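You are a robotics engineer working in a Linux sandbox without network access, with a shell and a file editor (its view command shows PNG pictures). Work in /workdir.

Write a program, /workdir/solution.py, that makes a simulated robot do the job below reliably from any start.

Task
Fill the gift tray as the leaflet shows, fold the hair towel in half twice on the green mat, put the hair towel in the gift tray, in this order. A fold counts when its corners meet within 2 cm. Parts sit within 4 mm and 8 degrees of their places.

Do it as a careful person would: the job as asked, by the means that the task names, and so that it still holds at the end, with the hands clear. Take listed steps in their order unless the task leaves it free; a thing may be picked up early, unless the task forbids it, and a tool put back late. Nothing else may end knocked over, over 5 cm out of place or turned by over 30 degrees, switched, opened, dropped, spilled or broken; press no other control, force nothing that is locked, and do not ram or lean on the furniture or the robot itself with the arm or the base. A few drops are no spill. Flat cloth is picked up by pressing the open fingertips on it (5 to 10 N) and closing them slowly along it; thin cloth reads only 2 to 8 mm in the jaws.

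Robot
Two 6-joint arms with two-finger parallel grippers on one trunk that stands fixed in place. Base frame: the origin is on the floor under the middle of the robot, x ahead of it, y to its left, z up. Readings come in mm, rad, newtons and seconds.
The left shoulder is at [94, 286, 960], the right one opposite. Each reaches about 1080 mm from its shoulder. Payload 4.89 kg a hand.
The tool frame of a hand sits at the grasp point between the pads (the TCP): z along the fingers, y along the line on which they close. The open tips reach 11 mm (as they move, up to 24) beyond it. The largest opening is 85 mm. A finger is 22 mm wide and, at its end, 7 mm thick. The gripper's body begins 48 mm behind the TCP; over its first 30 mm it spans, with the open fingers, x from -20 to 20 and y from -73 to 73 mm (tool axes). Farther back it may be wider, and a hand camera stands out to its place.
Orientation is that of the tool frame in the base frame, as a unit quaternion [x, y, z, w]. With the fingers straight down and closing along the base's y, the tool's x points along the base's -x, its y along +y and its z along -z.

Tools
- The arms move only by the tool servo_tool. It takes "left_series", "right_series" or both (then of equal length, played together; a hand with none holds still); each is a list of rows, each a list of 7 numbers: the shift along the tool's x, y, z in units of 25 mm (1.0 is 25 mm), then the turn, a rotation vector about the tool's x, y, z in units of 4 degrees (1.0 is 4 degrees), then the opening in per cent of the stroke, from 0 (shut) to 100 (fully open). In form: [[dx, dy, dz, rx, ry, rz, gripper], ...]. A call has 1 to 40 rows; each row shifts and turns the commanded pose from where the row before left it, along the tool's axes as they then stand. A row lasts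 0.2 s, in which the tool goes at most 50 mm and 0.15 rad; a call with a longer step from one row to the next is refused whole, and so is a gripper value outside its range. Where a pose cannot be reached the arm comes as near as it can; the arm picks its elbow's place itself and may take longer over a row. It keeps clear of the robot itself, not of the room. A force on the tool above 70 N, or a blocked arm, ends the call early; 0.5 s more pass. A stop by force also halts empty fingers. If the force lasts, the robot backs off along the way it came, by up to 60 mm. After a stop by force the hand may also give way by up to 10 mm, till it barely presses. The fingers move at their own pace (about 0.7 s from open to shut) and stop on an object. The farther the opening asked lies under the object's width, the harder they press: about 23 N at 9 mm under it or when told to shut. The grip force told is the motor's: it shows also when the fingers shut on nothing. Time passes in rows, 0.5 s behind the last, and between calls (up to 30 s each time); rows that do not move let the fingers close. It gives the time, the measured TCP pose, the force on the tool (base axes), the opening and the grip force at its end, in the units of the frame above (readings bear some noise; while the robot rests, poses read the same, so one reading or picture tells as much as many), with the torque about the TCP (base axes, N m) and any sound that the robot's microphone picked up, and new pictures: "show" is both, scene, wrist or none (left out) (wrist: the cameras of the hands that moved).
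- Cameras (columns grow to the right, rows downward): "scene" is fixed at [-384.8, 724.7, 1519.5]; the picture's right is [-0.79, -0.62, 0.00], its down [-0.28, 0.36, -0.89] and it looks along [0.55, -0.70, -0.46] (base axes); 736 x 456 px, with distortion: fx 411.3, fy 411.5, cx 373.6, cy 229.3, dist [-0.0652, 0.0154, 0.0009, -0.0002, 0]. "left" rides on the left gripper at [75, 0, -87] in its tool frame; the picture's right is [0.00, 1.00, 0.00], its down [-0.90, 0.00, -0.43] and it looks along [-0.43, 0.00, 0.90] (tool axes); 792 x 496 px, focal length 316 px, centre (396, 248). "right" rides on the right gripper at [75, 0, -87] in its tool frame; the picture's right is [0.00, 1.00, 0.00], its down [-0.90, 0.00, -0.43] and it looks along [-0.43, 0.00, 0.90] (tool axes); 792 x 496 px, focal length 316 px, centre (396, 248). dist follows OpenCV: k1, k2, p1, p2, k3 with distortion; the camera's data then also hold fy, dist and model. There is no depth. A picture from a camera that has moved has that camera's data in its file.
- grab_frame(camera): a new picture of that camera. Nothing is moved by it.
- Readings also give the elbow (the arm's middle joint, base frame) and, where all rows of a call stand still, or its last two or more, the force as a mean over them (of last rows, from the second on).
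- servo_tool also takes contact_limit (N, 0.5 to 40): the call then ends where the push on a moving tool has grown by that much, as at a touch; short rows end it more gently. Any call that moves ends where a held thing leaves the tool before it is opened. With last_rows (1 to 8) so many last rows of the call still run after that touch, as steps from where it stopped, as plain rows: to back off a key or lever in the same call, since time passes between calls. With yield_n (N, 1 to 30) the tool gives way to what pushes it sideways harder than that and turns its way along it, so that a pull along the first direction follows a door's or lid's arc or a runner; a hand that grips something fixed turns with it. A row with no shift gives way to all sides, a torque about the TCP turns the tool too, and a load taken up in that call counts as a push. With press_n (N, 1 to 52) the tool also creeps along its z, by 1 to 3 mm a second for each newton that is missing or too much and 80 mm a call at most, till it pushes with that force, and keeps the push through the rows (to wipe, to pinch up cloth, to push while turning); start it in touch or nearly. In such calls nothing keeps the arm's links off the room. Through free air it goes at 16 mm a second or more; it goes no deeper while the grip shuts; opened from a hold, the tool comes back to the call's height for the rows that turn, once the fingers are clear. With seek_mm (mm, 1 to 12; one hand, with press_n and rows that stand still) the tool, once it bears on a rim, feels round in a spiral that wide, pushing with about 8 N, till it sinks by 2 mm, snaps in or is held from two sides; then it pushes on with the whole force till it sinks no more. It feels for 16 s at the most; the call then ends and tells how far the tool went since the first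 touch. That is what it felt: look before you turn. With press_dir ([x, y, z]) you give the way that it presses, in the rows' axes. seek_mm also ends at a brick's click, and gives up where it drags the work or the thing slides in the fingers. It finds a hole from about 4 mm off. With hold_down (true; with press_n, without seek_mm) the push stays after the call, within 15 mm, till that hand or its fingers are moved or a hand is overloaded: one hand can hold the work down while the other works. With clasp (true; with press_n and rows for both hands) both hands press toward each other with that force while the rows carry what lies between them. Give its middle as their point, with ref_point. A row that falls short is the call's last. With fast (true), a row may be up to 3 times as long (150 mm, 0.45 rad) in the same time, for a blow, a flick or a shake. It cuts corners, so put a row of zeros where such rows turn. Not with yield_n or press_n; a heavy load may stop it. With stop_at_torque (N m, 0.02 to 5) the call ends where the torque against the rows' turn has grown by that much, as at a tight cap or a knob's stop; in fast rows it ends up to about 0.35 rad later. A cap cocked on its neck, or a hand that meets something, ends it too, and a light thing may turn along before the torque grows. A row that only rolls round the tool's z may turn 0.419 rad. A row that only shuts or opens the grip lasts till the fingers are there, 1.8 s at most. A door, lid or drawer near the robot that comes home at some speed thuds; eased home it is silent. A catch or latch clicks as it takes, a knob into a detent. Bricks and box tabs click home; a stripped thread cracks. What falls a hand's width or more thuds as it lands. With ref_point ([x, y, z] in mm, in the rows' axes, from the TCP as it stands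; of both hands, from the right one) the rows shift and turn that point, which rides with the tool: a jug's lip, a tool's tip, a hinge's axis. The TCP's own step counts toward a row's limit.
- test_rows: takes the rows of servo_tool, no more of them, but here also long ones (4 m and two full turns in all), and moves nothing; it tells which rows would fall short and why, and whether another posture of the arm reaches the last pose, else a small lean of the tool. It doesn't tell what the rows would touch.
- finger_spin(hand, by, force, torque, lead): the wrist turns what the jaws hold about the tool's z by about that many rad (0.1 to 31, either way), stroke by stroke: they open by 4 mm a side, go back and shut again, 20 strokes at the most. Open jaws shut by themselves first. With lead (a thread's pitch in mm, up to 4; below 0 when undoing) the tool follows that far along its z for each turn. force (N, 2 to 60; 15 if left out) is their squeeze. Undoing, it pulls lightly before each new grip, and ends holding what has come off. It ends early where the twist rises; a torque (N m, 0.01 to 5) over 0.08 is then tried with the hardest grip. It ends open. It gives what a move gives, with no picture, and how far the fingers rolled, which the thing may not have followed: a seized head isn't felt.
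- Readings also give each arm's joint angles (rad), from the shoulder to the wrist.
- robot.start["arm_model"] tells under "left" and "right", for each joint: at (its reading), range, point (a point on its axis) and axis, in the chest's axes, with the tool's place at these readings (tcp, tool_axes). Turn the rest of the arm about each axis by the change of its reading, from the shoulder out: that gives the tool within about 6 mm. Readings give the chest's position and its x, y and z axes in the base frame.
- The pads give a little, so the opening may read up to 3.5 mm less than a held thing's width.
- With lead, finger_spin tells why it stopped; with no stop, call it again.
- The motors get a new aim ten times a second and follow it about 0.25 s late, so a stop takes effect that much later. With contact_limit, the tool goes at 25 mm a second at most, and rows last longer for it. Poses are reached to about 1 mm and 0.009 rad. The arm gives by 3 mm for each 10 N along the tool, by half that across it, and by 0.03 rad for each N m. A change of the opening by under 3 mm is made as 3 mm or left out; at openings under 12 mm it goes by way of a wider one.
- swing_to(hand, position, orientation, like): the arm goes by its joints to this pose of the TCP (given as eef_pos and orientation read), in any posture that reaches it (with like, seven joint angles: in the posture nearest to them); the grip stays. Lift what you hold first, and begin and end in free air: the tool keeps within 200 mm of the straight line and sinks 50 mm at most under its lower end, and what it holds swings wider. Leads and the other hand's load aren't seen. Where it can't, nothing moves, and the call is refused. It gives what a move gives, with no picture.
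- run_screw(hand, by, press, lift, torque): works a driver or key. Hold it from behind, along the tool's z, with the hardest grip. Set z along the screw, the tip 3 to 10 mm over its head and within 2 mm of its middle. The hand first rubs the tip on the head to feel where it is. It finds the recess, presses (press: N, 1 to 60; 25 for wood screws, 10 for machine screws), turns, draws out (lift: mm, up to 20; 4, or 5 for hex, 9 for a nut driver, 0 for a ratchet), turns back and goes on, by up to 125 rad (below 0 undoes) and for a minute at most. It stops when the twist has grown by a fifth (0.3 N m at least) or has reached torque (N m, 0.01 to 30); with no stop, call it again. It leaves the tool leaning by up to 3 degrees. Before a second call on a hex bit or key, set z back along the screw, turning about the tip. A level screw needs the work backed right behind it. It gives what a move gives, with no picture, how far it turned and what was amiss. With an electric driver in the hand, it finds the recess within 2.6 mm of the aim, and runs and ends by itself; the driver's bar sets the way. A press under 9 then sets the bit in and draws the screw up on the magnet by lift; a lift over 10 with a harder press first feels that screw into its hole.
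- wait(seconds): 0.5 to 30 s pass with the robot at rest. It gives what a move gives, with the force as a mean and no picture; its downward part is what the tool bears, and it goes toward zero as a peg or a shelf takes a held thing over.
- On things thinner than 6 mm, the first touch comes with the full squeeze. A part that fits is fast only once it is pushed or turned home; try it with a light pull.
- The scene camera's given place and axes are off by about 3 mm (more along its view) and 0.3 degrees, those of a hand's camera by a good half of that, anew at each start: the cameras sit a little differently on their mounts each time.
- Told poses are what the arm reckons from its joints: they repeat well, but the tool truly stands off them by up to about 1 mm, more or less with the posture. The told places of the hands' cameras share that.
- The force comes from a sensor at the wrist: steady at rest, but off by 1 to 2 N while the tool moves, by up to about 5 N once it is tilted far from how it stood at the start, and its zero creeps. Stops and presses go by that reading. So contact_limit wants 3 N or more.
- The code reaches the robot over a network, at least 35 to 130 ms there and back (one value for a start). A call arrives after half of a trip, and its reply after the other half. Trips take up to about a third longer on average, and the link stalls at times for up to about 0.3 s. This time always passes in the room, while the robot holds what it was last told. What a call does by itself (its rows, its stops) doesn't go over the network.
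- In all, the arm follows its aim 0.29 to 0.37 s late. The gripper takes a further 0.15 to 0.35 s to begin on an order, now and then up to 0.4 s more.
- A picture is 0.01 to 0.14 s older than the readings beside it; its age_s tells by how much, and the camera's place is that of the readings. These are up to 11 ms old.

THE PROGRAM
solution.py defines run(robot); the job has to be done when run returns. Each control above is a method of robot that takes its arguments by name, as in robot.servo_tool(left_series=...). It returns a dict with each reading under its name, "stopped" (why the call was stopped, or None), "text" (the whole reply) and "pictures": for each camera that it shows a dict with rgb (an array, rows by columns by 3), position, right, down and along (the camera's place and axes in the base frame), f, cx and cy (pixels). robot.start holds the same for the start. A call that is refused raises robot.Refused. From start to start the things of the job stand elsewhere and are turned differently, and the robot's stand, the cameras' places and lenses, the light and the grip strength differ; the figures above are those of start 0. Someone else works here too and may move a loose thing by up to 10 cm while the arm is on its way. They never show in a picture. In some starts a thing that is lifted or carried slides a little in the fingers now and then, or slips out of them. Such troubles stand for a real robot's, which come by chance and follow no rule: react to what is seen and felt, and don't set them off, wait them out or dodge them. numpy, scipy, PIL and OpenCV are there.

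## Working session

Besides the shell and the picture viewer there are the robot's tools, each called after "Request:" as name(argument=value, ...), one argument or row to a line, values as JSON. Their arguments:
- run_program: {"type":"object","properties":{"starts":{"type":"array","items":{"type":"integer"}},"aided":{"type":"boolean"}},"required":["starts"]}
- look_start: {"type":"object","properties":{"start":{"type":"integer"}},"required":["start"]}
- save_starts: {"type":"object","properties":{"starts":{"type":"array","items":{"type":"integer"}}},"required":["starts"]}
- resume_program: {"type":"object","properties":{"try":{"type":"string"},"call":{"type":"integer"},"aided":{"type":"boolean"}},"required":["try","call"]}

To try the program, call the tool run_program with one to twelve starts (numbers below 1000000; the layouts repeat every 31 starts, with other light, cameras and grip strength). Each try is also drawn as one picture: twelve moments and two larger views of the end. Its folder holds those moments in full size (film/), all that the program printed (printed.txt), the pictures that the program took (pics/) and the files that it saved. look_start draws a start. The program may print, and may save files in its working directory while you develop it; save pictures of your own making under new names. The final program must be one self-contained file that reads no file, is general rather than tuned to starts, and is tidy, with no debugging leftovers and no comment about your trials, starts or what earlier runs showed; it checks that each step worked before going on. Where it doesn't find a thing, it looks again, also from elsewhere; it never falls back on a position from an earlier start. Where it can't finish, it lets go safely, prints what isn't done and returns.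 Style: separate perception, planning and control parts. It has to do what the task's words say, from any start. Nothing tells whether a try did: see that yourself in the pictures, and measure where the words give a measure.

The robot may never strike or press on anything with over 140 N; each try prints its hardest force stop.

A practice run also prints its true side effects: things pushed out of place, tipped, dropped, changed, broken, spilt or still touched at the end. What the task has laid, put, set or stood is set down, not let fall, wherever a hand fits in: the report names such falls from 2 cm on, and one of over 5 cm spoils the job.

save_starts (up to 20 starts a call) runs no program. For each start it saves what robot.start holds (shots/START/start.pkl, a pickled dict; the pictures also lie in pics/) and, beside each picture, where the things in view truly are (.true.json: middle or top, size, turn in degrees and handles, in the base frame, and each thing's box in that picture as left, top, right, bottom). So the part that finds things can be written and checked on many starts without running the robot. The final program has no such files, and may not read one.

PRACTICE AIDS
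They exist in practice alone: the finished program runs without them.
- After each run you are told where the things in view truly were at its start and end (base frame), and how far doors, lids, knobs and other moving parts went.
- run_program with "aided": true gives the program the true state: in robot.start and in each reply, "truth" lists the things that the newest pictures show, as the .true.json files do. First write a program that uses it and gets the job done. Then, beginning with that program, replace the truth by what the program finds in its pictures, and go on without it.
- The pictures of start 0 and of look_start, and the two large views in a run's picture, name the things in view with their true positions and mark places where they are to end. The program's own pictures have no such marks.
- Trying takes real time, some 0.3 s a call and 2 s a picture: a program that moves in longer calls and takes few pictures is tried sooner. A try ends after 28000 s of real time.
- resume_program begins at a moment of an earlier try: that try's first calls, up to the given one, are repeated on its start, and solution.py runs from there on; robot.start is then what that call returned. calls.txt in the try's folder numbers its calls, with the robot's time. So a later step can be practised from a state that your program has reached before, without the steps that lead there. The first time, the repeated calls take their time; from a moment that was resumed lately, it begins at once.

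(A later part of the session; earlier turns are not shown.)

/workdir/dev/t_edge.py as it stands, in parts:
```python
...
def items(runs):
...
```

Request:
run_program(
  starts=[1000,1001,1002,1003,1004,1005,1006,1007,1008,1009,1010,1011],
)

```text
start 1000: the program ran to its end; ended at 406 s after 196 calls; force stops 0; side effects: none; picture: runs/058_start1000/film.png
truly, at the start (base frame, mm): mini shampoo middle [627.0, 491.0, 782.0], turned 58.0 degrees; mini conditioner middle [642.0, 435.0, 782.0], turned -89.0 degrees; mini shower gel middle [639.0, 373.0, 782.0], turned 26.0 degrees; wrapped soap middle [631.0, 275.0, 760.0], turned 180.0 degrees; hair towel middle [748.0, -106.0, 763.0], its own corners [[747.0, -111.0, 745.0], [853.0, -209.0, 749.0], [841.0, -1.0, 745.0], [638.0, 42.0, 745.0]], 35% lying open; green mat top [775.0, -5.0, 742.0], turned -90.0 degrees; gift tray top [864.0, 385.0, 745.0], turned 180.0 degrees; gift tray middle [830.0, 385.0, 757.0], turned 180.0 degrees
truly, at the end (base frame, mm): mini shampoo middle [731.0, 483.0, 787.0], turned 57.0 degrees; mini conditioner middle [731.0, 425.0, 787.0], turned -88.0 degrees; mini shower gel middle [731.0, 366.0, 787.0], turned 26.0 degrees; wrapped soap middle [731.0, 294.0, 765.0], turned -180.0 degrees; hair towel middle [869.0, 389.0, 757.0], its own corners [[931.0, 296.0, 748.0], [930.0, 281.0, 752.0], [933.0, 292.0, 759.0], [931.0, 296.0, 765.0]], 26% lying open; green mat top [775.0, -5.0, 742.0], turned -90.0 degrees; gift tray top [863.0, 385.0, 745.0], turned -180.0 degrees; red mailer left front ear middle [656.0, -478.0, 741.0], turned to -0.0 degrees (shut 90.0, open 0.0); red mailer front wall middle [655.0, -585.0, 741.0], turned to 0.0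 degrees (shut 90.0, open 0.0); red mailer left outer wall middle [733.0, -470.0, 741.0], turned to -0.0 degrees (shut 90.0, open 0.0); red mailer left wall top middle [733.0, -440.0, 741.0], turned to -0.0 degrees (shut 90.0, open 0.0); red mailer left inner wall middle [733.0, -411.0, 741.0], turned to -0.0 degrees (shut 90.0, open 0.0); red mailer middle [733.0, -585.0, 741.0], turned -90.0 degrees; red mailer right front ear middle [656.0, -693.0, 741.0], turned to -0.0 degrees (shut 90.0, open 0.0)
truly, parts that move: red mailer left front ear turns from 90 (shut) to 0 (open) degrees: -0 at the start, -0 to -0 on the way, -0 at the end; red mailer front wall turns from 90 (shut) to 0 (open) degrees: 0 at the start, 0 to 0 on the way, 0 at the end; red mailer left outer wall turns from 90 (shut) to 0 (open) degrees: -0 at the start, -0 to -0 on the way, -0 at the end; red mailer left wall top turns from 90 (shut) to 0 (open) degrees: -0 at the start, -0 to -0 on the way, -0 at the end; red mailer left inner wall turns from 90 (shut) to 0 (open) degrees: -0 at the start, -0 to -0 on the way, -0 at the end; red mailer right front ear turns from 90 (shut) to 0 (open) degrees: -0 at the start, -0 to -0 on the way, -0 at the end; red mailer left back ear turns from 90 (shut) to 0 (open) degrees: 0 at the start, 0 to 0 on the way, 0 at the end; red mailer left lid wing turns from 90 (shut) to 0 (open) degrees: 0 at the start, 0 to 0 on the way, 0 at the end
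Trying again: the shampoo does not go into its place
Folded once: the towel's edges are 8 mm apart at its corners.
Folded twice: the towel's edges are 0 mm apart at its corners.
In the tray: the towel's edges are 12 mm apart at its corners.
Done.

start 1001: the program ran to its end; ended at 1044 s after 388 calls; force stops 0; side effects: none; picture: runs/058_start1001/film.png
truly, at the start (base frame, mm): mini shampoo middle [624.0, 458.0, 782.0], turned 112.0 degrees; mini conditioner middle [636.0, 375.0, 782.0], turned 97.0 degrees; mini shower gel middle [652.0, 308.0, 782.0], turned -173.0 degrees; wrapped soap middle [624.0, 241.0, 760.0], turned 2.0 degrees; hair towel middle [753.0, -51.0, 764.0], its own corners [[742.0, -62.0, 745.0], [849.0, -164.0, 747.0], [834.0, 73.0, 745.0], [660.0, 89.0, 745.0]], 33% lying open; green mat top [775.0, -55.0, 742.0], turned -90.0 degrees; gift tray top [864.0, 335.0, 745.0], turned 180.0 degrees; gift tray middle [830.0, 335.0, 757.0], turned 180.0 degrees
truly, at the end (base frame, mm): mini shampoo middle [734.0, 434.0, 787.0], turned 112.0 degrees; mini conditioner middle [734.0, 375.0, 787.0], turned 98.0 degrees; mini shower gel middle [734.0, 317.0, 787.0], turned -172.0 degrees; wrapped soap middle [734.0, 244.0, 765.0], turned 0.0 degrees; hair towel middle [864.0, 343.0, 756.0], its own corners [[932.0, 253.0, 748.0], [937.0, 245.0, 753.0], [928.0, 243.0, 759.0], [928.0, 253.0, 765.0]], 26% lying open; green mat top [775.0, -55.0, 742.0], turned -90.0 degrees; gift tray top [865.0, 335.0, 745.0], turned -180.0 degrees; red mailer left front ear middle [656.0, -528.0, 741.0], turned to -0.0 degrees (shut 90.0, open 0.0); red mailer front wall middle [655.0, -635.0, 741.0], turned to 0.0 degrees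 (shut 90.0, open 0.0); red mailer left inner wall middle [733.0, -461.0, 741.0], turned to -0.0 degrees (shut 90.0, open 0.0); red mailer left wall top middle [733.0, -490.0, 741.0], turned to -0.0 degrees (shut 90.0, open 0.0); red mailer left outer wall middle [733.0, -520.0, 741.0], turned to -0.0 degrees (shut 90.0, open 0.0)
truly, parts that move: red mailer left front ear turns from 90 (shut) to 0 (open) degrees: -0 at the start, -0 to -0 on the way, -0 at the end; red mailer front wall turns from 90 (shut) to 0 (open) degrees: 0 at the start, 0 to 0 on the way, 0 at the end; red mailer left inner wall turns from 90 (shut) to 0 (open) degrees: -0 at the start, -0 to -0 on the way, -0 at the end; red mailer left wall top turns from 90 (shut) to 0 (open) degrees: -0 at the start, -0 to -0 on the way, -0 at the end; red mailer left outer wall turns from 90 (shut) to 0 (open) degrees: -0 at the start, -0 to -0 on the way, -0 at the end; red mailer left back ear turns from 90 (shut) to 0 (open) degrees: 0 at the start, 0 to 0 on the way, 0 at the end; red mailer left lid wing turns from 90 (shut) to 0 (open) degrees: 0 at the start, 0 to 0 on the way, 0 at the end; red mailer lid turns from 90 (shut) to 0 (open) degrees: -0 at the start, -0 to -0 on the way, -0 at the end
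Folded once: the towel's edges are 9 mm apart at its corners.
Folded twice: the towel's edges are 14 mm apart at its corners.
Folded once: the towel's edges are 6 mm apart at its corners.
Folded twice: the towel's edges are 10 mm apart at its corners.
In the tray: the towel's edges are 16 mm apart at its corners.
Trying again: stopped in row 14 (left hand): the held thing left the tool; the commanded pose is now the measured one
Folded once: the towel's edges are 7 mm apart at its corners.
Folded twice: the towel's edges are 7 mm apart at its corners.
In the tray: the towel's edges are 8 mm apart at its corners.
Done.

start 1002: the program ran to its end; ended at 489 s after 208 calls; force stops 0; side effects: none; picture: runs/058_start1002/film.png
truly, at the start (base frame, mm): mini shampoo middle [649.0, 354.0, 782.0], turned -78.0 degrees; mini conditioner middle [657.0, 298.0, 782.0], turned 72.0 degrees; mini shower gel middle [633.0, 230.0, 782.0], turned -155.0 degrees; wrapped soap middle [623.0, 145.0, 760.0], turned -171.0 degrees; hair towel middle [760.0, -244.0, 763.0], its own corners [[747.0, -257.0, 745.0], [842.0, -363.0, 747.0], [862.0, -151.0, 745.0], [669.0, -84.0, 745.0]], 35% lying open; green mat top [775.0, -155.0, 742.0], turned -90.0 degrees; gift tray top [864.0, 235.0, 745.0], turned 180.0 degrees; gift tray middle [830.0, 235.0, 757.0], turned 180.0 degrees
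truly, at the end (base frame, mm): mini shampoo middle [732.0, 333.0, 787.0], turned -78.0 degrees; mini conditioner middle [732.0, 274.0, 787.0], turned 73.0 degrees; mini shower gel middle [733.0, 216.0, 787.0], turned -155.0 degrees; wrapped soap middle [732.0, 144.0, 765.0], turned 180.0 degrees; hair towel middle [868.0, 253.0, 757.0], its own corners [[930.0, 161.0, 748.0], [935.0, 153.0, 751.0], [937.0, 151.0, 758.0], [938.0, 163.0, 765.0]], 27% lying open; green mat top [775.0, -155.0, 742.0], turned -90.0 degrees; gift tray top [864.0, 235.0, 745.0], turned 180.0 degrees; red mailer left front ear middle [656.0, -628.0, 741.0], turned to -0.0 degrees (shut 90.0, open 0.0); red mailer left inner wall middle [733.0, -561.0, 741.0], turned to -0.0 degrees (shut 90.0, open 0.0); red mailer left wall top middle [733.0, -590.0, 741.0], turned to -0.0 degrees (shut 90.0, open 0.0)
truly, parts that move: red mailer left front ear turns from 90 (shut) to 0 (open) degrees: -0 at the start, -0 to -0 on the way, -0 at the end; red mailer left inner wall turns from 90 (shut) to 0 (open) degrees: -0 at the start, -0 to -0 on the way, -0 at the end; red mailer left wall top turns from 90 (shut) to 0 (open) degrees: -0 at the start, -0 to -0 on the way, -0 at the end; red mailer left outer wall turns from 90 (shut) to 0 (open) degrees: -0 at the start, -0 to -0 on the way, -0 at the end; red mailer left back ear turns from 90 (shut) to 0 (open) degrees: 0 at the start, 0 to 0 on the way, 0 at the end; red mailer left lid wing turns from 90 (shut) to 0 (open) degrees: 0 at the start, 0 to 0 on the way, 0 at the end; red mailer back wall turns from 90 (shut) to 0 (open) degrees: -0 at the start, -0 to -0 on the way, -0 at the end; red mailer lid turns from 90 (shut) to 0 (open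) degrees: -0 at the start, -0 to -0 on the way, -0 at the end
Folded once: the towel's edges are 6 mm apart at its corners.
Folded twice: the towel's edges are 10 mm apart at its corners.
In the tray: the towel's edges are 10 mm apart at its corners.
Done.

start 1003: the program ran to its end; ended at 2981 s after 1151 calls; force stops 0; side effects: none; picture: runs/058_start1003/film.png
truly, at the start (base frame, mm): mini shampoo middle [698.0, 336.0, 782.0], turned -28.0 degrees; mini conditioner middle [687.0, 228.0, 782.0], turned 70.0 degrees; mini shower gel middle [695.0, 152.0, 782.0], turned 89.0 degrees; wrapped soap middle [685.0, 61.0, 760.0], turned -78.0 degrees; hair towel middle [859.0, -228.0, 764.0], its own corners [[844.0, -238.0, 745.0], [966.0, -328.0, 746.0], [947.0, -169.0, 745.0], [737.0, -91.0, 745.0]], 33% lying open; green mat top [825.0, -205.0, 742.0], turned -90.0 degrees; gift tray top [914.0, 185.0, 745.0], turned 180.0 degrees; gift tray middle [880.0, 185.0, 757.0], turned 180.0 degrees
truly, at the end (base frame, mm): mini shampoo middle [782.0, 282.0, 787.0], turned -28.0 degrees; mini conditioner middle [782.0, 224.0, 787.0], turned 70.0 degrees; mini shower gel middle [781.0, 166.0, 787.0], turned 89.0 degrees; wrapped soap middle [781.0, 95.0, 765.0], turned 0.0 degrees; hair towel middle [916.0, 187.0, 757.0], its own corners [[995.0, 96.0, 753.0], [989.0, 100.0, 748.0], [993.0, 110.0, 768.0], [998.0, 97.0, 759.0]], 26% lying open; green mat top [825.0, -205.0, 742.0], turned -90.0 degrees; gift tray top [914.0, 185.0, 745.0], turned 180.0 degrees
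truly, parts that move: red mailer left inner wall turns from 90 (shut) to 0 (open) degrees: -0 at the start, -0 to -0 on the way, -0 at the end; red mailer left outer wall turns from 90 (shut) to 0 (open) degrees: -0 at the start, -0 to -0 on the way, -0 at the end; red mailer left back ear turns from 90 (shut) to 0 (open) degrees: 0 at the start, 0 to 0 on the way, 0 at the end; red mailer left wall top turns from 90 (shut) to 0 (open) degrees: -0 at the start, -0 to -0 on the way, -0 at the end; red mailer left front ear turns from 90 (shut) to 0 (open) degrees: -0 at the start, -0 to -0 on the way, -0 at the end; red mailer left lid wing turns from 90 (shut) to 0 (open) degrees: 0 at the start, 0 to 0 on the way, 0 at the end; red mailer front wall turns from 90 (shut) to 0 (open) degrees: 0 at the start, 0 to 0 on the way, 0 at the end; red mailer back wall turns from 90 (shut) to 0 (open) degrees: -0 at the start, -0 to -0 on the way, -0 at the end
Folded once: the towel's edges are 10 mm apart at its corners.
Folded twice: the towel's edges are 8 mm apart at its corners.
Trying again: the towel hangs from the fingers
Trying again: the towel hangs from the fingers
Trying again: the fingers did not get hold of the towel
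Trying again: the towel hangs from the fingers
Trying again: the fingers did not get hold of the towel
Trying again: the fingers did not get hold of the towel
Trying again: stopped in row 4 (left hand): the held thing left the tool; the commanded pose is now the measured one
Trying again: the fingers did not get hold of the towel
Trying again: the fingers did not get hold of the towel
Trying again: the fingers did not get hold of the towel
Trying again: the fingers did not get hold of the towel
Trying again: the fingers did not get hold of the towel
Trying again: the fingers did not get hold of the towel
Trying again: the fingers did not get hold of the towel
Trying again: the fingers did not get hold of the towel
Trying again: the fingers did not get hold of the towel
Trying again: the fingers did not get hold of the towel
Trying again: the fingers did not get hold of the towel
Trying again: the fingers did not get hold of the towel
Trying again: the towel is not to be seen
Trying again: the towel is not to be seen
Trying again: the towel is not to be seen
Trying again: the fingers did not get hold of the towel
Trying again: the fingers did not get hold of the towel
Trying again: the arms cannot take that way
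Trying again: the towel slipped from the fingers
Folded once: the towel's edges are 9 mm apart at its corners.
Folded twice: the towel's edges are 10 mm apart at its corners.
Folded once: the towel's edges are 6 mm apart at its corners.
Folded twice: the towel's edges are 12 mm apart at its corners.
In the tray: the towel's edges are 11 mm apart at its corners.
Done.

start 1004: the program ran to its end; ended at 375 s after 169 calls; force stops 0; side effects: none; picture: runs/058_start1004/film.png
truly, at the start (base frame, mm): mini shampoo middle [705.0, 499.0, 782.0], turned -69.0 degrees; mini conditioner middle [710.0, 390.0, 782.0], turned -80.0 degrees; mini shower gel middle [679.0, 323.0, 782.0], turned -113.0 degrees; wrapped soap middle [671.0, 247.0, 760.0], turned -171.0 degrees; hair towel middle [844.0, -89.0, 763.0], its own corners [[835.0, -90.0, 745.0], [939.0, -189.0, 748.0], [944.0, -9.0, 745.0], [753.0, 67.0, 745.0]], 32% lying open; green mat top [825.0, -55.0, 742.0], turned -90.0 degrees; gift tray top [914.0, 335.0, 745.0], turned 180.0 degrees; gift tray middle [880.0, 335.0, 757.0], turned 180.0 degrees
truly, at the end (base frame, mm): mini shampoo middle [783.0, 433.0, 787.0], turned -70.0 degrees; mini conditioner middle [783.0, 375.0, 787.0], turned -80.0 degrees; mini shower gel middle [783.0, 316.0, 787.0], turned -113.0 degrees; wrapped soap middle [783.0, 245.0, 765.0], turned 179.0 degrees; hair towel middle [910.0, 349.0, 756.0], its own corners [[975.0, 253.0, 748.0], [975.0, 246.0, 754.0], [976.0, 248.0, 759.0], [977.0, 262.0, 765.0]], 26% lying open; green mat top [825.0, -55.0, 742.0], turned -90.0 degrees; gift tray top [914.0, 335.0, 745.0], turned 180.0 degrees; red mailer left front ear middle [706.0, -528.0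, 741.0], turned to -0.0 degrees (shut 90.0, open 0.0); red mailer front wall middle [705.0, -635.0, 741.0], turned to 0.0 degrees (shut 90.0, open 0.0)
truly, parts that move: red mailer left front ear turns from 90 (shut) to 0 (open) degrees: -0 at the start, -0 to -0 on the way, -0 at the end; red mailer front wall turns from 90 (shut) to 0 (open) degrees: 0 at the start, 0 to 0 on the way, 0 at the end; red mailer left inner wall turns from 90 (shut) to 0 (open) degrees: -0 at the start, -0 to -0 on the way, -0 at the end; red mailer left outer wall turns from 90 (shut) to 0 (open) degrees: -0 at the start, -0 to -0 on the way, -0 at the end; red mailer left back ear turns from 90 (shut) to 0 (open) degrees: 0 at the start, 0 to 0 on the way, 0 at the end; red mailer left wall top turns from 90 (shut) to 0 (open) degrees: -0 at the start, -0 to -0 on the way, -0 at the end; red mailer left lid wing turns from 90 (shut) to 0 (open) degrees: 0 at the start, 0 to 0 on the way, 0 at the end; red mailer lid turns from 90 (shut) to 0 (open) degrees: -0 at the start, -0 to -0 on the way, -0 at the end
Folded once: the towel's edges are 6 mm apart at its corners.
Folded twice: the towel's edges are 10 mm apart at its corners.
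In the tray: the towel's edges are 11 mm apart at its corners.
Done.

start 1005: the program ran to its end; ended at 350 s after 165 calls; force stops 0; side effects: none; picture: runs/058_start1005/film.png
truly, at the start (base frame, mm): mini shampoo middle [633.0, 337.0, 782.0], turned -117.0 degrees; mini conditioner middle [656.0, 268.0, 782.0], turned -96.0 degrees; mini shower gel middle [636.0, 195.0, 782.0], turned -97.0 degrees; wrapped soap middle [638.0, 137.0, 760.0], turned 109.0 degrees; hair towel middle [802.0, -267.0, 763.0], its own corners [[790.0, -269.0, 745.0], [895.0, -368.0, 748.0], [914.0, -203.0, 745.0], [704.0, -120.0, 745.0]], 33% lying open; green mat top [775.0, -155.0, 742.0], turned -90.0 degrees; gift tray top [864.0, 235.0, 745.0], turned 180.0 degrees; gift tray middle [830.0, 235.0, 757.0], turned 180.0 degrees
truly, at the end (base frame, mm): mini shampoo middle [732.0, 333.0, 787.0], turned -117.0 degrees; mini conditioner middle [731.0, 275.0, 787.0], turned -97.0 degrees; mini shower gel middle [731.0, 216.0, 787.0], turned -98.0 degrees; wrapped soap middle [731.0, 145.0, 765.0], turned -180.0 degrees; hair towel middle [863.0, 244.0, 757.0], its own corners [[917.0, 141.0, 748.0], [917.0, 137.0, 753.0], [922.0, 135.0, 759.0], [925.0, 148.0, 766.0]], 26% lying open; green mat top [775.0, -155.0, 742.0], turned -90.0 degrees; gift tray top [864.0, 235.0, 745.0], turned 180.0 degrees; red mailer left front ear middle [656.0, -628.0, 741.0], turned to -0.0 degrees (shut 90.0, open 0.0); red mailer left inner wall middle [733.0, -561.0, 741.0], turned to -0.0 degrees (shut 90.0, open 0.0); red mailer left wall top middle [733.0, -590.0, 741.0], turned to -0.0 degrees (shut 90.0, open 0.0)
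truly, parts that move: red mailer left front ear turns from 90 (shut) to 0 (open) degrees: -0 at the start, -0 to -0 on the way, -0 at the end; red mailer left inner wall turns from 90 (shut) to 0 (open) degrees: -0 at the start, -0 to -0 on the way, -0 at the end; red mailer left wall top turns from 90 (shut) to 0 (open) degrees: -0 at the start, -0 to -0 on the way, -0 at the end; red mailer left back ear turns from 90 (shut) to 0 (open) degrees: 0 at the start, 0 to 0 on the way, 0 at the end; red mailer left outer wall turns from 90 (shut) to 0 (open) degrees: -0 at the start, -0 to -0 on the way, -0 at the end; red mailer left lid wing turns from 90 (shut) to 0 (open) degrees: 0 at the start, 0 to 0 on the way, 0 at the end; red mailer lid turns from 90 (shut) to 0 (open) degrees: -0 at the start, -0 to -0 on the way, -0 at the end; red mailer back wall turns from 90 (shut) to 0 (open) degrees: -0 at the start, -0 to -0 on the way, -0 at the end
Folded once: the towel's edges are 5 mm apart at its corners.
Folded twice: the towel's edges are 11 mm apart at its corners.
In the tray: the towel's edges are 10 mm apart at its corners.
Done.

start 1006: the program ran to its end; ended at 365 s after 161 calls; force stops 0; side effects: none; picture: runs/058_start1006/film.png
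truly, at the start (base frame, mm): mini shampoo middle [626.0, 559.0, 782.0], turned 121.0 degrees; mini conditioner middle [663.0, 484.0, 782.0], turned -95.0 degrees; mini shower gel middle [636.0, 400.0, 782.0], turned -89.0 degrees; wrapped soap middle [633.0, 334.0, 760.0], turned 175.0 degrees; hair towel middle [780.0, -56.0, 764.0], its own corners [[768.0, -62.0, 745.0], [902.0, -133.0, 746.0], [844.0, 59.0, 745.0], [637.0, 51.0, 745.0]], 35% lying open; green mat top [775.0, 45.0, 742.0], turned -90.0 degrees; gift tray top [864.0, 435.0, 745.0], turned 180.0 degrees; red mailer left inner wall middle [733.0, -361.0, 741.0], turned to -0.0 degrees (shut 90.0, open 0.0); gift tray middle [830.0, 435.0, 757.0], turned 180.0 degrees; red mailer left wall top middle [733.0, -390.0, 741.0], turned to -0.0 degrees (shut 90.0, open 0.0)
truly, at the end (base frame, mm): mini shampoo middle [731.0, 533.0, 787.0], turned 121.0 degrees; mini conditioner middle [732.0, 475.0, 787.0], turned -95.0 degrees; mini shower gel middle [731.0, 417.0, 787.0], turned -89.0 degrees; wrapped soap middle [732.0, 344.0, 765.0], turned -180.0 degrees; hair towel middle [868.0, 453.0, 757.0], its own corners [[932.0, 363.0, 748.0], [934.0, 351.0, 753.0], [935.0, 350.0, 758.0], [936.0, 361.0, 765.0]], 27% lying open; green mat top [775.0, 45.0, 742.0], turned -90.0 degrees; red mailer left front ear middle [656.0, -428.0, 741.0], turned to -0.0 degrees (shut 90.0, open 0.0); red mailer front wall middle [655.0, -535.0, 741.0], turned to 0.0 degrees (shut 90.0, open 0.0); red mailer right front ear middle [656.0, -643.0, 741.0], turned to -0.0 degrees (shut 90.0, open 0.0); red mailer left outer wall middle [733.0, -420.0, 741.0], turned to -0.0 degrees (shut 90.0, open 0.0); red mailer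 left wall top middle [733.0, -390.0, 741.0], turned to -0.0 degrees (shut 90.0, open 0.0); red mailer middle [733.0, -535.0, 741.0], turned -90.0 degrees; red mailer left inner wall middle [733.0, -361.0, 741.0], turned to -0.0 degrees (shut 90.0, open 0.0)
truly, parts that move: red mailer left inner wall turns from 90 (shut) to 0 (open) degrees: -0 at the start, -0 to -0 on the way, -0 at the end; red mailer left wall top turns from 90 (shut) to 0 (open) degrees: -0 at the start, -0 to -0 on the way, -0 at the end; red mailer left front ear turns from 90 (shut) to 0 (open) degrees: -0 at the start, -0 to -0 on the way, -0 at the end; red mailer front wall turns from 90 (shut) to 0 (open) degrees: 0 at the start, 0 to 0 on the way, 0 at the end; red mailer right front ear turns from 90 (shut) to 0 (open) degrees: -0 at the start, -0 to -0 on the way, -0 at the end; red mailer left outer wall turns from 90 (shut) to 0 (open) degrees: -0 at the start, -0 to -0 on the way, -0 at the end; red mailer left back ear turns from 90 (shut) to 0 (open) degrees: 0 at the start, 0 to 0 on the way, 0 at the end; red mailer left lid wing turns from 90 (shut) to 0 (open) degrees: 0 at the start, 0 to 0 on the way, 0 at the end
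Folded once: the towel's edges are 8 mm apart at its corners.
Folded twice: the towel's edges are 8 mm apart at its corners.
In the tray: the towel's edges are 7 mm apart at its corners.
Done.

start 1007: the program ran to its end; ended at 1145 s after 431 calls; force stops 0; side effects: none; picture: runs/058_start1007/film.png
truly, at the start (base frame, mm): mini shampoo middle [636.0, 460.0, 782.0], turned -11.0 degrees; mini conditioner middle [651.0, 383.0, 782.0], turned -28.0 degrees; mini shower gel middle [662.0, 324.0, 782.0], turned -98.0 degrees; wrapped soap middle [647.0, 232.0, 760.0], turned -175.0 degrees; hair towel middle [777.0, -60.0, 763.0], its own corners [[770.0, -58.0, 746.0], [872.0, -159.0, 746.0], [879.0, 18.0, 745.0], [674.0, 84.0, 745.0]], 32% lying open; green mat top [775.0, -55.0, 742.0], turned -90.0 degrees; gift tray top [864.0, 335.0, 745.0], turned 180.0 degrees; gift tray middle [830.0, 335.0, 757.0], turned 180.0 degrees
truly, at the end (base frame, mm): mini shampoo middle [731.0, 432.0, 787.0], turned -11.0 degrees; mini conditioner middle [732.0, 375.0, 787.0], turned -28.0 degrees; mini shower gel middle [731.0, 316.0, 787.0], turned -99.0 degrees; wrapped soap middle [731.0, 244.0, 765.0], turned -180.0 degrees; hair towel middle [870.0, 339.0, 757.0], its own corners [[927.0, 228.0, 759.0], [931.0, 242.0, 765.0], [927.0, 243.0, 748.0], [931.0, 236.0, 753.0]], 26% lying open; green mat top [775.0, -55.0, 742.0], turned -90.0 degrees; gift tray top [864.0, 334.0, 745.0], turned 180.0 degrees; red mailer left front ear middle [656.0, -528.0, 741.0], turned to -0.0 degrees (shut 90.0, open 0.0); red mailer front wall middle [655.0, -635.0, 741.0], turned to 0.0 degrees (shut 90.0, open 0.0); red mailer left inner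 wall middle [733.0, -461.0, 741.0], turned to -0.0 degrees (shut 90.0, open 0.0); red mailer left wall top middle [733.0, -490.0, 741.0], turned to -0.0 degrees (shut 90.0, open 0.0); red mailer left outer wall middle [733.0, -520.0, 741.0], turned to -0.0 degrees (shut 90.0, open 0.0)
truly, parts that move: red mailer left front ear turns from 90 (shut) to 0 (open) degrees: -0 at the start, -0 to -0 on the way, -0 at the end; red mailer front wall turns from 90 (shut) to 0 (open) degrees: 0 at the start, 0 to 0 on the way, 0 at the end; red mailer left inner wall turns from 90 (shut) to 0 (open) degrees: -0 at the start, -0 to -0 on the way, -0 at the end; red mailer left wall top turns from 90 (shut) to 0 (open) degrees: -0 at the start, -0 to -0 on the way, -0 at the end; red mailer left outer wall turns from 90 (shut) to 0 (open) degrees: -0 at the start, -0 to -0 on the way, -0 at the end; red mailer left back ear turns from 90 (shut) to 0 (open) degrees: 0 at the start, 0 to 0 on the way, 0 at the end; red mailer left lid wing turns from 90 (shut) to 0 (open) degrees: 0 at the start, 0 to 0 on the way, 0 at the end; red mailer lid turns from 90 (shut) to 0 (open) degrees: -0 at the start, -0 to -0 on the way, -0 at the end
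Folded once: the towel's edges are 18 mm apart at its corners.
Folded once: the towel's edges are 20 mm apart at its corners.
Folded once: the towel's edges are 21 mm apart at its corners.
Trying again: the towel slipped from the fingers
Folded once: the towel's edges are 6 mm apart at its corners.
Folded twice: the towel's edges are 9 mm apart at its corners.
In the tray: the towel's edges are 10 mm apart at its corners.
Done.

start 1008: the program ran to its end; ended at 352 s after 161 calls; force stops 0; side effects: none; picture: runs/058_start1008/film.png
truly, at the start (base frame, mm): mini shampoo middle [643.0, 389.0, 782.0], turned -105.0 degrees; mini conditioner middle [633.0, 328.0, 782.0], turned -96.0 degrees; mini shower gel middle [642.0, 251.0, 782.0], turned -89.0 degrees; wrapped soap middle [619.0, 179.0, 760.0], turned -176.0 degrees; hair towel middle [817.0, -228.0, 763.0], its own corners [[814.0, -244.0, 745.0], [926.0, -331.0, 749.0], [898.0, -110.0, 745.0], [695.0, -98.0, 745.0]], 35% lying open; green mat top [775.0, -105.0, 742.0], turned -90.0 degrees; gift tray top [864.0, 285.0, 745.0], turned 180.0 degrees; gift tray middle [830.0, 285.0, 757.0], turned 180.0 degrees
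truly, at the end (base frame, mm): mini shampoo middle [732.0, 383.0, 787.0], turned -105.0 degrees; mini conditioner middle [731.0, 324.0, 787.0], turned -96.0 degrees; mini shower gel middle [732.0, 266.0, 787.0], turned -89.0 degrees; wrapped soap middle [732.0, 194.0, 765.0], turned -179.0 degrees; hair towel middle [861.0, 288.0, 756.0], its own corners [[916.0, 188.0, 748.0], [918.0, 180.0, 754.0], [919.0, 182.0, 760.0], [919.0, 190.0, 765.0]], 26% lying open; green mat top [775.0, -105.0, 742.0], turned -90.0 degrees; gift tray top [864.0, 285.0, 745.0], turned 180.0 degrees; red mailer left front ear middle [656.0, -578.0, 741.0], turned to -0.0 degrees (shut 90.0, open 0.0); red mailer left inner wall middle [733.0, -511.0, 741.0], turned to -0.0 degrees (shut 90.0, open 0.0); red mailer left outer wall middle [733.0, -570.0, 741.0], turned to -0.0 degrees (shut 90.0, open 0.0); red mailer front wall middle [655.0, -685.0, 741.0], turned to 0.0 degrees (shut 90.0, open 0.0)
truly, parts that move: red mailer left front ear turns from 90 (shut) to 0 (open) degrees: -0 at the start, -0 to -0 on the way, -0 at the end; red mailer left inner wall turns from 90 (shut) to 0 (open) degrees: -0 at the start, -0 to -0 on the way, -0 at the end; red mailer left wall top turns from 90 (shut) to 0 (open) degrees: -0 at the start, -0 to -0 on the way, -0 at the end; red mailer left outer wall turns from 90 (shut) to 0 (open) degrees: -0 at the start, -0 to -0 on the way, -0 at the end; red mailer front wall turns from 90 (shut) to 0 (open) degrees: 0 at the start, 0 to 0 on the way, 0 at the end; red mailer left back ear turns from 90 (shut) to 0 (open) degrees: 0 at the start, 0 to 0 on the way, 0 at the end; red mailer left lid wing turns from 90 (shut) to 0 (open) degrees: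 0 at the start, 0 to 0 on the way, 0 at the end; red mailer lid turns from 90 (shut) to 0 (open) degrees: -0 at the start, -0 to -0 on the way, -0 at the end
Folded once: the towel's edges are 6 mm apart at its corners.
Folded twice: the towel's edges are 6 mm apart at its corners.
In the tray: the towel's edges are 4 mm apart at its corners.
Done.

start 1009: the program ran to its end; ended at 448 s after 197 calls; force stops 0; side effects: none; picture: runs/058_start1009/film.png
truly, at the start (base frame, mm): mini shampoo middle [328.0, -40.0, 782.0], turned 164.0 degrees; mini conditioner middle [441.0, -79.0, 782.0], turned 117.0 degrees; mini shower gel middle [508.0, -54.0, 782.0], turned 59.0 degrees; wrapped soap middle [574.0, -64.0, 760.0], turned -1.0 degrees; hair towel middle [955.0, 61.0, 763.0], its own corners [[966.0, 45.0, 745.0], [1069.0, 152.0, 746.0], [835.0, 145.0, 745.0], [810.0, -13.0, 745.0]], 34% lying open; green mat top [855.0, 75.0, 742.0], turned 0.0 degrees; gift tray top [465.0, 164.0, 745.0], turned -90.0 degrees; gift leaflet middle [760.0, 409.0, 873.0], turned -4.0 degrees; gift tray middle [465.0, 130.0, 757.0], turned -90.0 degrees
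truly, at the end (base frame, mm): mini shampoo middle [367.0, 32.0, 787.0], turned 164.0 degrees; mini conditioner middle [426.0, 33.0, 787.0], turned 117.0 degrees; mini shower gel middle [483.0, 32.0, 787.0], turned 59.0 degrees; wrapped soap middle [554.0, 32.0, 765.0], turned -90.0 degrees; hair towel middle [459.0, 164.0, 757.0], its own corners [[559.0, 217.0, 748.0], [567.0, 222.0, 756.0], [568.0, 222.0, 763.0], [555.0, 225.0, 769.0]], 26% lying open; green mat top [855.0, 75.0, 742.0], turned 0.0 degrees; gift tray top [465.0, 164.0, 745.0], turned -90.0 degrees; gift leaflet middle [760.0, 409.0, 873.0], turned -4.0 degrees; gift tray middle [465.0, 130.0, 757.0], turned -90.0 degrees
truly, parts that move: red mailer left inner wall turns from 90 (shut) to 0 (open) degrees: -0 at the start, -0 to -0 on the way, -0 at the end; red mailer left wall top turns from 90 (shut) to 0 (open) degrees: -0 at the start, -0 to -0 on the way, -0 at the end; red mailer left outer wall turns from 90 (shut) to 0 (open) degrees: -0 at the start, -0 to -0 on the way, -0 at the end; red mailer left back ear turns from 90 (shut) to 0 (open) degrees: 0 at the start, 0 to 0 on the way, 0 at the end; red mailer left front ear turns from 90 (shut) to 0 (open) degrees: -0 at the start, -0 to -0 on the way, -0 at the end; red mailer left lid wing turns from 90 (shut) to 0 (open) degrees: 0 at the start, 0 to 0 on the way, 0 at the end; red mailer lid turns from 90 (shut) to 0 (open) degrees: -0 at the start, -0 to -0 on the way, -0 at the end; red mailer back wall turns from 90 (shut) to 0 (open) degrees: -0 at the start, -0 to -0 on the way, -0 at the end
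Folded once: the towel's edges are 9 mm apart at its corners.
Folded twice: the towel's edges are 10 mm apart at its corners.
In the tray: the towel's edges are 10 mm apart at its corners.
Done.

start 1010: the program ran to its end; ended at 517 s after 208 calls; force stops 0; side effects: none; picture: runs/058_start1010/film.png
truly, at the start (base frame, mm): mini shampoo middle [330.0, -89.0, 782.0], turned 41.0 degrees; mini conditioner middle [432.0, -75.0, 782.0], turned -3.0 degrees; mini shower gel middle [497.0, -56.0, 782.0], turned -2.0 degrees; wrapped soap middle [561.0, -56.0, 760.0], turned -17.0 degrees; hair towel middle [905.0, 54.0, 763.0], its own corners [[912.0, 45.0, 746.0], [1016.0, 150.0, 746.0], [797.0, 144.0, 745.0], [758.0, -53.0, 745.0]], 35% lying open; gift tray top [465.0, 164.0, 745.0], turned -90.0 degrees; gift leaflet middle [796.0, 433.0, 873.0], turned -10.0 degrees; gift tray middle [465.0, 130.0, 757.0], turned -90.0 degrees
truly, at the end (base frame, mm): mini shampoo middle [366.0, 36.0, 787.0], turned 41.0 degrees; mini conditioner middle [424.0, 37.0, 787.0], turned -3.0 degrees; mini shower gel middle [483.0, 37.0, 787.0], turned -2.0 degrees; wrapped soap middle [553.0, 37.0, 765.0], turned -90.0 degrees; hair towel middle [453.0, 167.0, 757.0], its own corners [[549.0, 226.0, 748.0], [556.0, 228.0, 755.0], [559.0, 226.0, 760.0], [547.0, 230.0, 768.0]], 26% lying open; green mat top [855.0, 75.0, 742.0], turned 0.0 degrees; gift tray top [464.0, 168.0, 745.0], turned -90.0 degrees; gift leaflet middle [796.0, 434.0, 873.0], turned -10.0 degrees; gift tray middle [464.0, 134.0, 757.0], turned -90.0 degrees
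truly, parts that move: red mailer left inner wall turns from 90 (shut) to 0 (open) degrees: -0 at the start, -0 to -0 on the way, -0 at the end; red mailer left back ear turns from 90 (shut) to 0 (open) degrees: 0 at the start, 0 to 0 on the way, 0 at the end; red mailer left outer wall turns from 90 (shut) to 0 (open) degrees: -0 at the start, -0 to -0 on the way, -0 at the end; red mailer left lid wing turns from 90 (shut) to 0 (open) degrees: 0 at the start, 0 to 0 on the way, 0 at the end; red mailer left front ear turns from 90 (shut) to 0 (open) degrees: -0 at the start, -0 to -0 on the way, -0 at the end; red mailer back wall turns from 90 (shut) to 0 (open) degrees: -0 at the start, -0 to -0 on the way, -0 at the end; red mailer left wall top turns from 90 (shut) to 0 (open) degrees: -0 at the start, -0 to -0 on the way, -0 at the end; red mailer lid turns from 90 (shut) to 0 (open) degrees: -0 at the start, -0 to -0 on the way, -0 at the end
Folded once: the towel's edges are 8 mm apart at its corners.
Folded twice: the towel's edges are 8 mm apart at its corners.
In the tray: the towel's edges are 10 mm apart at its corners.
Done.

start 1011: the program ran to its end; ended at 574 s after 234 calls; force stops 0; side effects: none; picture: runs/058_start1011/film.png
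truly, at the start (base frame, mm): mini shampoo middle [611.0, 472.0, 782.0], turned -113.0 degrees; mini conditioner middle [650.0, 383.0, 782.0], turned -91.0 degrees; mini shower gel middle [648.0, 324.0, 782.0], turned -73.0 degrees; wrapped soap middle [630.0, 243.0, 760.0], turned -146.0 degrees; hair towel middle [773.0, -60.0, 763.0], its own corners [[771.0, -71.0, 745.0], [896.0, -151.0, 749.0], [824.0, 72.0, 745.0], [651.0, 53.0, 745.0]], 34% lying open; green mat top [775.0, -55.0, 742.0], turned -90.0 degrees; gift tray top [864.0, 335.0, 745.0], turned 180.0 degrees
truly, at the end (base frame, mm): mini shampoo middle [732.0, 434.0, 787.0], turned -113.0 degrees; mini conditioner middle [732.0, 375.0, 787.0], turned -91.0 degrees; mini shower gel middle [731.0, 316.0, 787.0], turned -73.0 degrees; wrapped soap middle [733.0, 245.0, 765.0], turned -180.0 degrees; hair towel middle [863.0, 353.0, 757.0], its own corners [[923.0, 259.0, 748.0], [920.0, 244.0, 753.0], [925.0, 252.0, 759.0], [922.0, 256.0, 765.0]], 27% lying open; green mat top [775.0, -55.0, 742.0], turned -90.0 degrees; gift tray top [864.0, 335.0, 745.0], turned 180.0 degrees; red mailer left front ear middle [656.0, -528.0, 741.0], turned to -0.0 degrees (shut 90.0, open 0.0); red mailer front wall middle [655.0, -635.0, 741.0], turned to 0.0 degrees (shut 90.0, open 0.0); red mailer left inner wall middle [733.0, -461.0, 741.0], turned to -0.0 degrees (shut 90.0, open 0.0); red mailer left wall top middle [733.0, -490.0, 741.0], turned to -0.0 degrees (shut 90.0, open 0.0); red mailer left outer wall middle [733.0, -520.0, 741.0], turned to -0.0 degrees (shut 90.0, open 0.0)
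truly, parts that move: red mailer left front ear turns from 90 (shut) to 0 (open) degrees: -0 at the start, -0 to -0 on the way, -0 at the end; red mailer front wall turns from 90 (shut) to 0 (open) degrees: 0 at the start, 0 to 0 on the way, 0 at the end; red mailer left inner wall turns from 90 (shut) to 0 (open) degrees: -0 at the start, -0 to -0 on the way, -0 at the end; red mailer left wall top turns from 90 (shut) to 0 (open) degrees: -0 at the start, -0 to -0 on the way, -0 at the end; red mailer left outer wall turns from 90 (shut) to 0 (open) degrees: -0 at the start, -0 to -0 on the way, -0 at the end; red mailer left back ear turns from 90 (shut) to 0 (open) degrees: 0 at the start, 0 to 0 on the way, 0 at the end; red mailer left lid wing turns from 90 (shut) to 0 (open) degrees: 0 at the start, 0 to 0 on the way, 0 at the end; red mailer lid turns from 90 (shut) to 0 (open) degrees: -0 at the start, -0 to -0 on the way, -0 at the end
Folded once: the towel's edges are 8 mm apart at its corners.
Folded twice: the towel's edges are 4 mm apart at its corners.
In the tray: the towel's edges are 8 mm apart at its corners.
Done.
```

```bash
cd /workdir; cp solution.py final_058.py; cp -r src src_v6
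python3 - <<'E'
import numpy as np
C={1000:[[931,296,748],[930,281,752],[933,292,759],[931,296,765]],1001:[[932,253,748],[937,245,753],[928,243,759],[928,253,765]],1002:[[930,161,748],[935,153,751],[937,151,758],[938,163,765]],1003:[[995,96,753],[989,100,748],[993,110,768],[998,97,759]],1004:[[975,253,748],[975,246,754],[976,248,759],[977,262,765]],1005:[[917,141,748],[917,137,753],[922,135,759],[925,148,766]],1006:[[932,363,748],[934,351,753],[935,350,758],[936,361,765]],1007:[[927,228,759],[931,242,765],[927,243,748],[931,236,753]],1008:[[916,188,748],[918,180,754],[919,182,760],[919,190,765]],1009:[[559,217,748],[567,222,756],[568,222,763],[555,225,769]],1010:[[549,226,748],[556,228,755],[559,226,760],[547,230,768]],1011:[[923,259,748],[920,244,753],[925,252,759],[922,256,765]]}
for k,c in C.items():
    c=np.array(c,float); D=c[:,None]-c
    print(k,'xy',np.linalg.norm(D[...,:2],axis=-1).max().round(1),'3d fold pairs',[round(float(np.linalg.norm(D[a,b])),1) for a,b in((0,1),(2,3),(1,2),(0,3))])
E
ls runs/058_start1003/pics | wc -l; ls runs/058_start1003/film; sed -n 1,3p runs/058_start1003/calls.txt; grep -n "" runs/058_start1003/printed.txt | head -3
```

```text
1000 xy 15.0 3d fold pairs [15.6, 7.5, 13.4, 17.0]
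1001 xy 12.0 3d fold pairs [10.7, 11.7, 11.0, 17.5]
1002 xy 12.2 3d fold pairs [9.9, 13.9, 7.5, 18.9]
1003 xy 14.1 3d fold pairs [8.8, 16.6, 22.7, 6.8]
1004 xy 16.1 3d fold pairs [9.2, 15.3, 5.5, 19.3]
1005 xy 13.6 3d fold pairs [6.4, 15.1, 8.1, 20.9]
1006 xy 13.3 3d fold pairs [13.2, 13.1, 5.2, 17.6]
1007 xy 15.0 3d fold pairs [15.7, 9.5, 17.5, 10.8]
1008 xy 10.0 3d fold pairs [10.2, 9.4, 6.4, 17.4]
1009 xy 13.3 3d fold pairs [12.4, 14.6, 7.1, 22.8]
1010 xy 12.6 3d fold pairs [10.1, 15.0, 6.2, 20.5]
1011 xy 15.3 3d fold pairs [16.1, 7.8, 11.2, 17.3]
380
00_0s.png
01_79s.png
02_144s.png
03_287s.png
04_557s.png
05_763s.png
06_1043s.png
07_1287s.png
08_1760s.png
09_2417s.png
10_2684s.png
11_2981s.png
1 1.8 s servo_tool
2 1.9 s grab_frame
3 2.1 s grab_frame
1:Folded once: the towel's edges are 10 mm apart at its corners.
2:Folded twice: the towel's edges are 8 mm apart at its corners.
3:Trying again: the towel hangs from the fingers
```

View /workdir/runs/058_start1003/film.png

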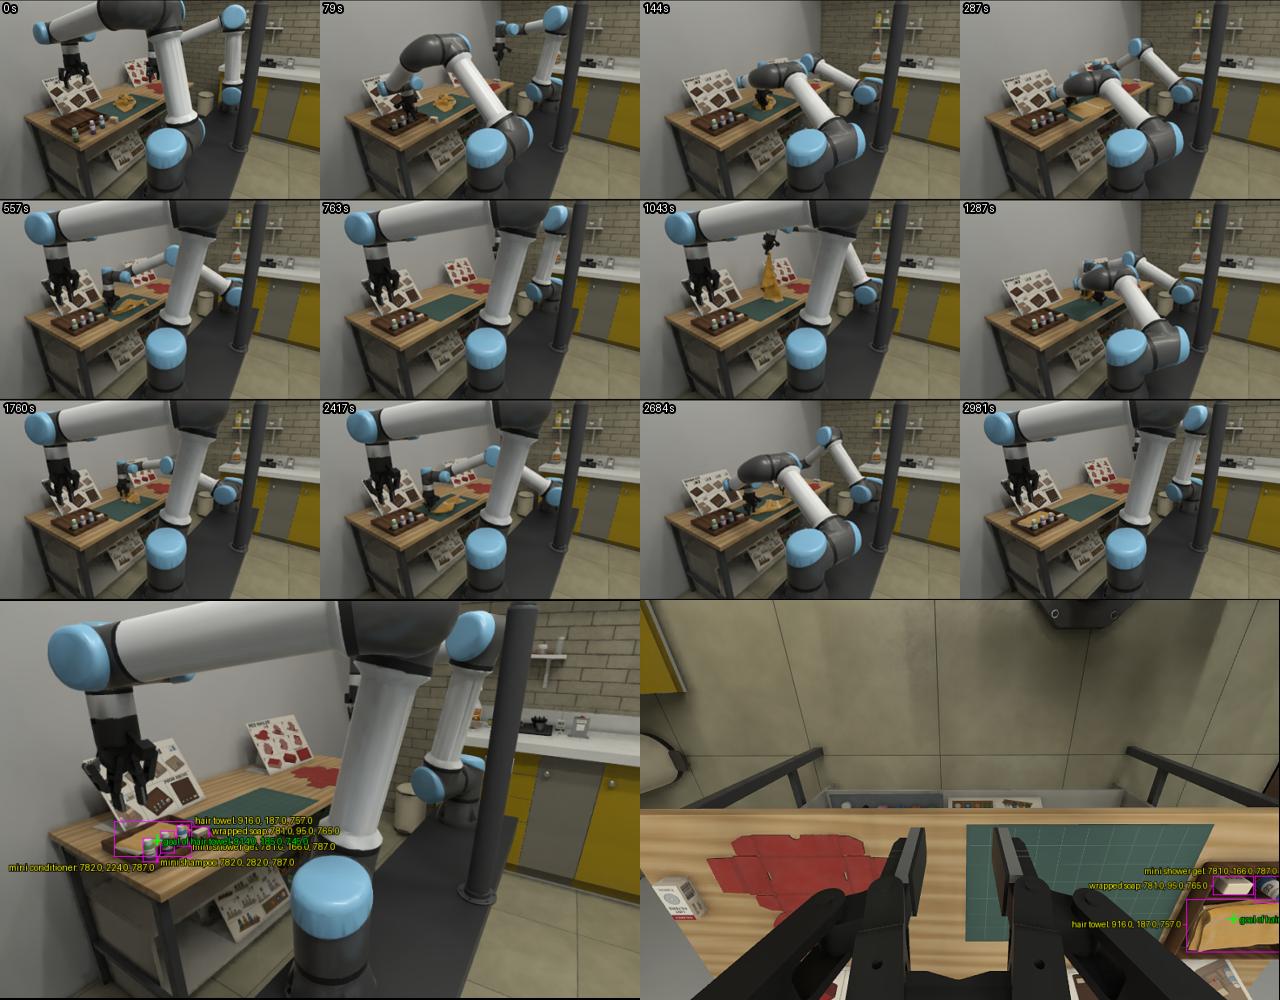

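```bash
cd /workdir; python3 - <<'E'
import re,glob,os
from PIL import Image,ImageDraw
d='runs/058_start1003'
T={int(l.split()[0]):float(l.split()[1]) for l in open(d+'/calls.txt')}
fs=sorted(glob.glob(d+'/pics/*_left.png')+glob.glob(d+'/pics/*_right.png'),key=lambda f:int(os.path.basename(f).split('_')[0]))
sel=[f for f in fs if 400<T.get(int(os.path.basename(f).split('_')[0]),0)<1150]
print(len(sel),[ (os.path.basename(f)[:-4],T[int(os.path.basename(f).split('_')[0])]) for f in sel][:60])
W,H=264,165; n=6; sel=sel[:42]
im=Image.new('RGB',(W*n,H*((len(sel)+n-1)//n)))
for k,f in enumerate(sel):
    a=Image.open(f).convert('RGB').resize((W,H)); c=int(os.path.basename(f).split('_')[0]); ImageDraw.Draw(a).text((2,2),f'{os.path.basename(f)[:-4]} {T[c]:.0f}s',fill='yellow'); im.paste(a,(k%n*W,k//n*H))
if os.path.exists('view/a.png'): os.remove('view/a.png')
im.save('view/a.png')
E
```

```text
40 [('180_right', 424.9), ('182_right', 432.9), ('185_right', 443.1), ('190_right', 451.6), ('192_right', 454.5), ('195_right', 471.2), ('197_right', 474.9), ('199_right', 479.7), ('201_right', 487.6), ('203_right', 494.5), ('211_right', 520.0), ('213_right', 524.3), ('215_left', 527.3), ('229_left', 562.3), ('231_left', 567.6), ('240_right', 600.7), ('255_right', 641.9), ('266_right', 661.6), ('277_right', 703.6), ('279_right', 709.4), ('309_right', 771.1), ('311_right', 781.4), ('313_right', 790.2), ('328_right', 822.2), ('339_right', 866.2), ('341_right', 869.4), ('357_right', 900.7), ('359_right', 905.3), ('377_right', 948.8), ('379_right', 954.5), ('397_right', 1000.6), ('399_right', 1009.4), ('406_right', 1022.9), ('408_right', 1026.3), ('414_right', 1040.8), ('416_right', 1043.4), ('430_right', 1079.4), ('432_right', 1085.7), ('450_right', 1132.8), ('452_right', 1135.8)]
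```

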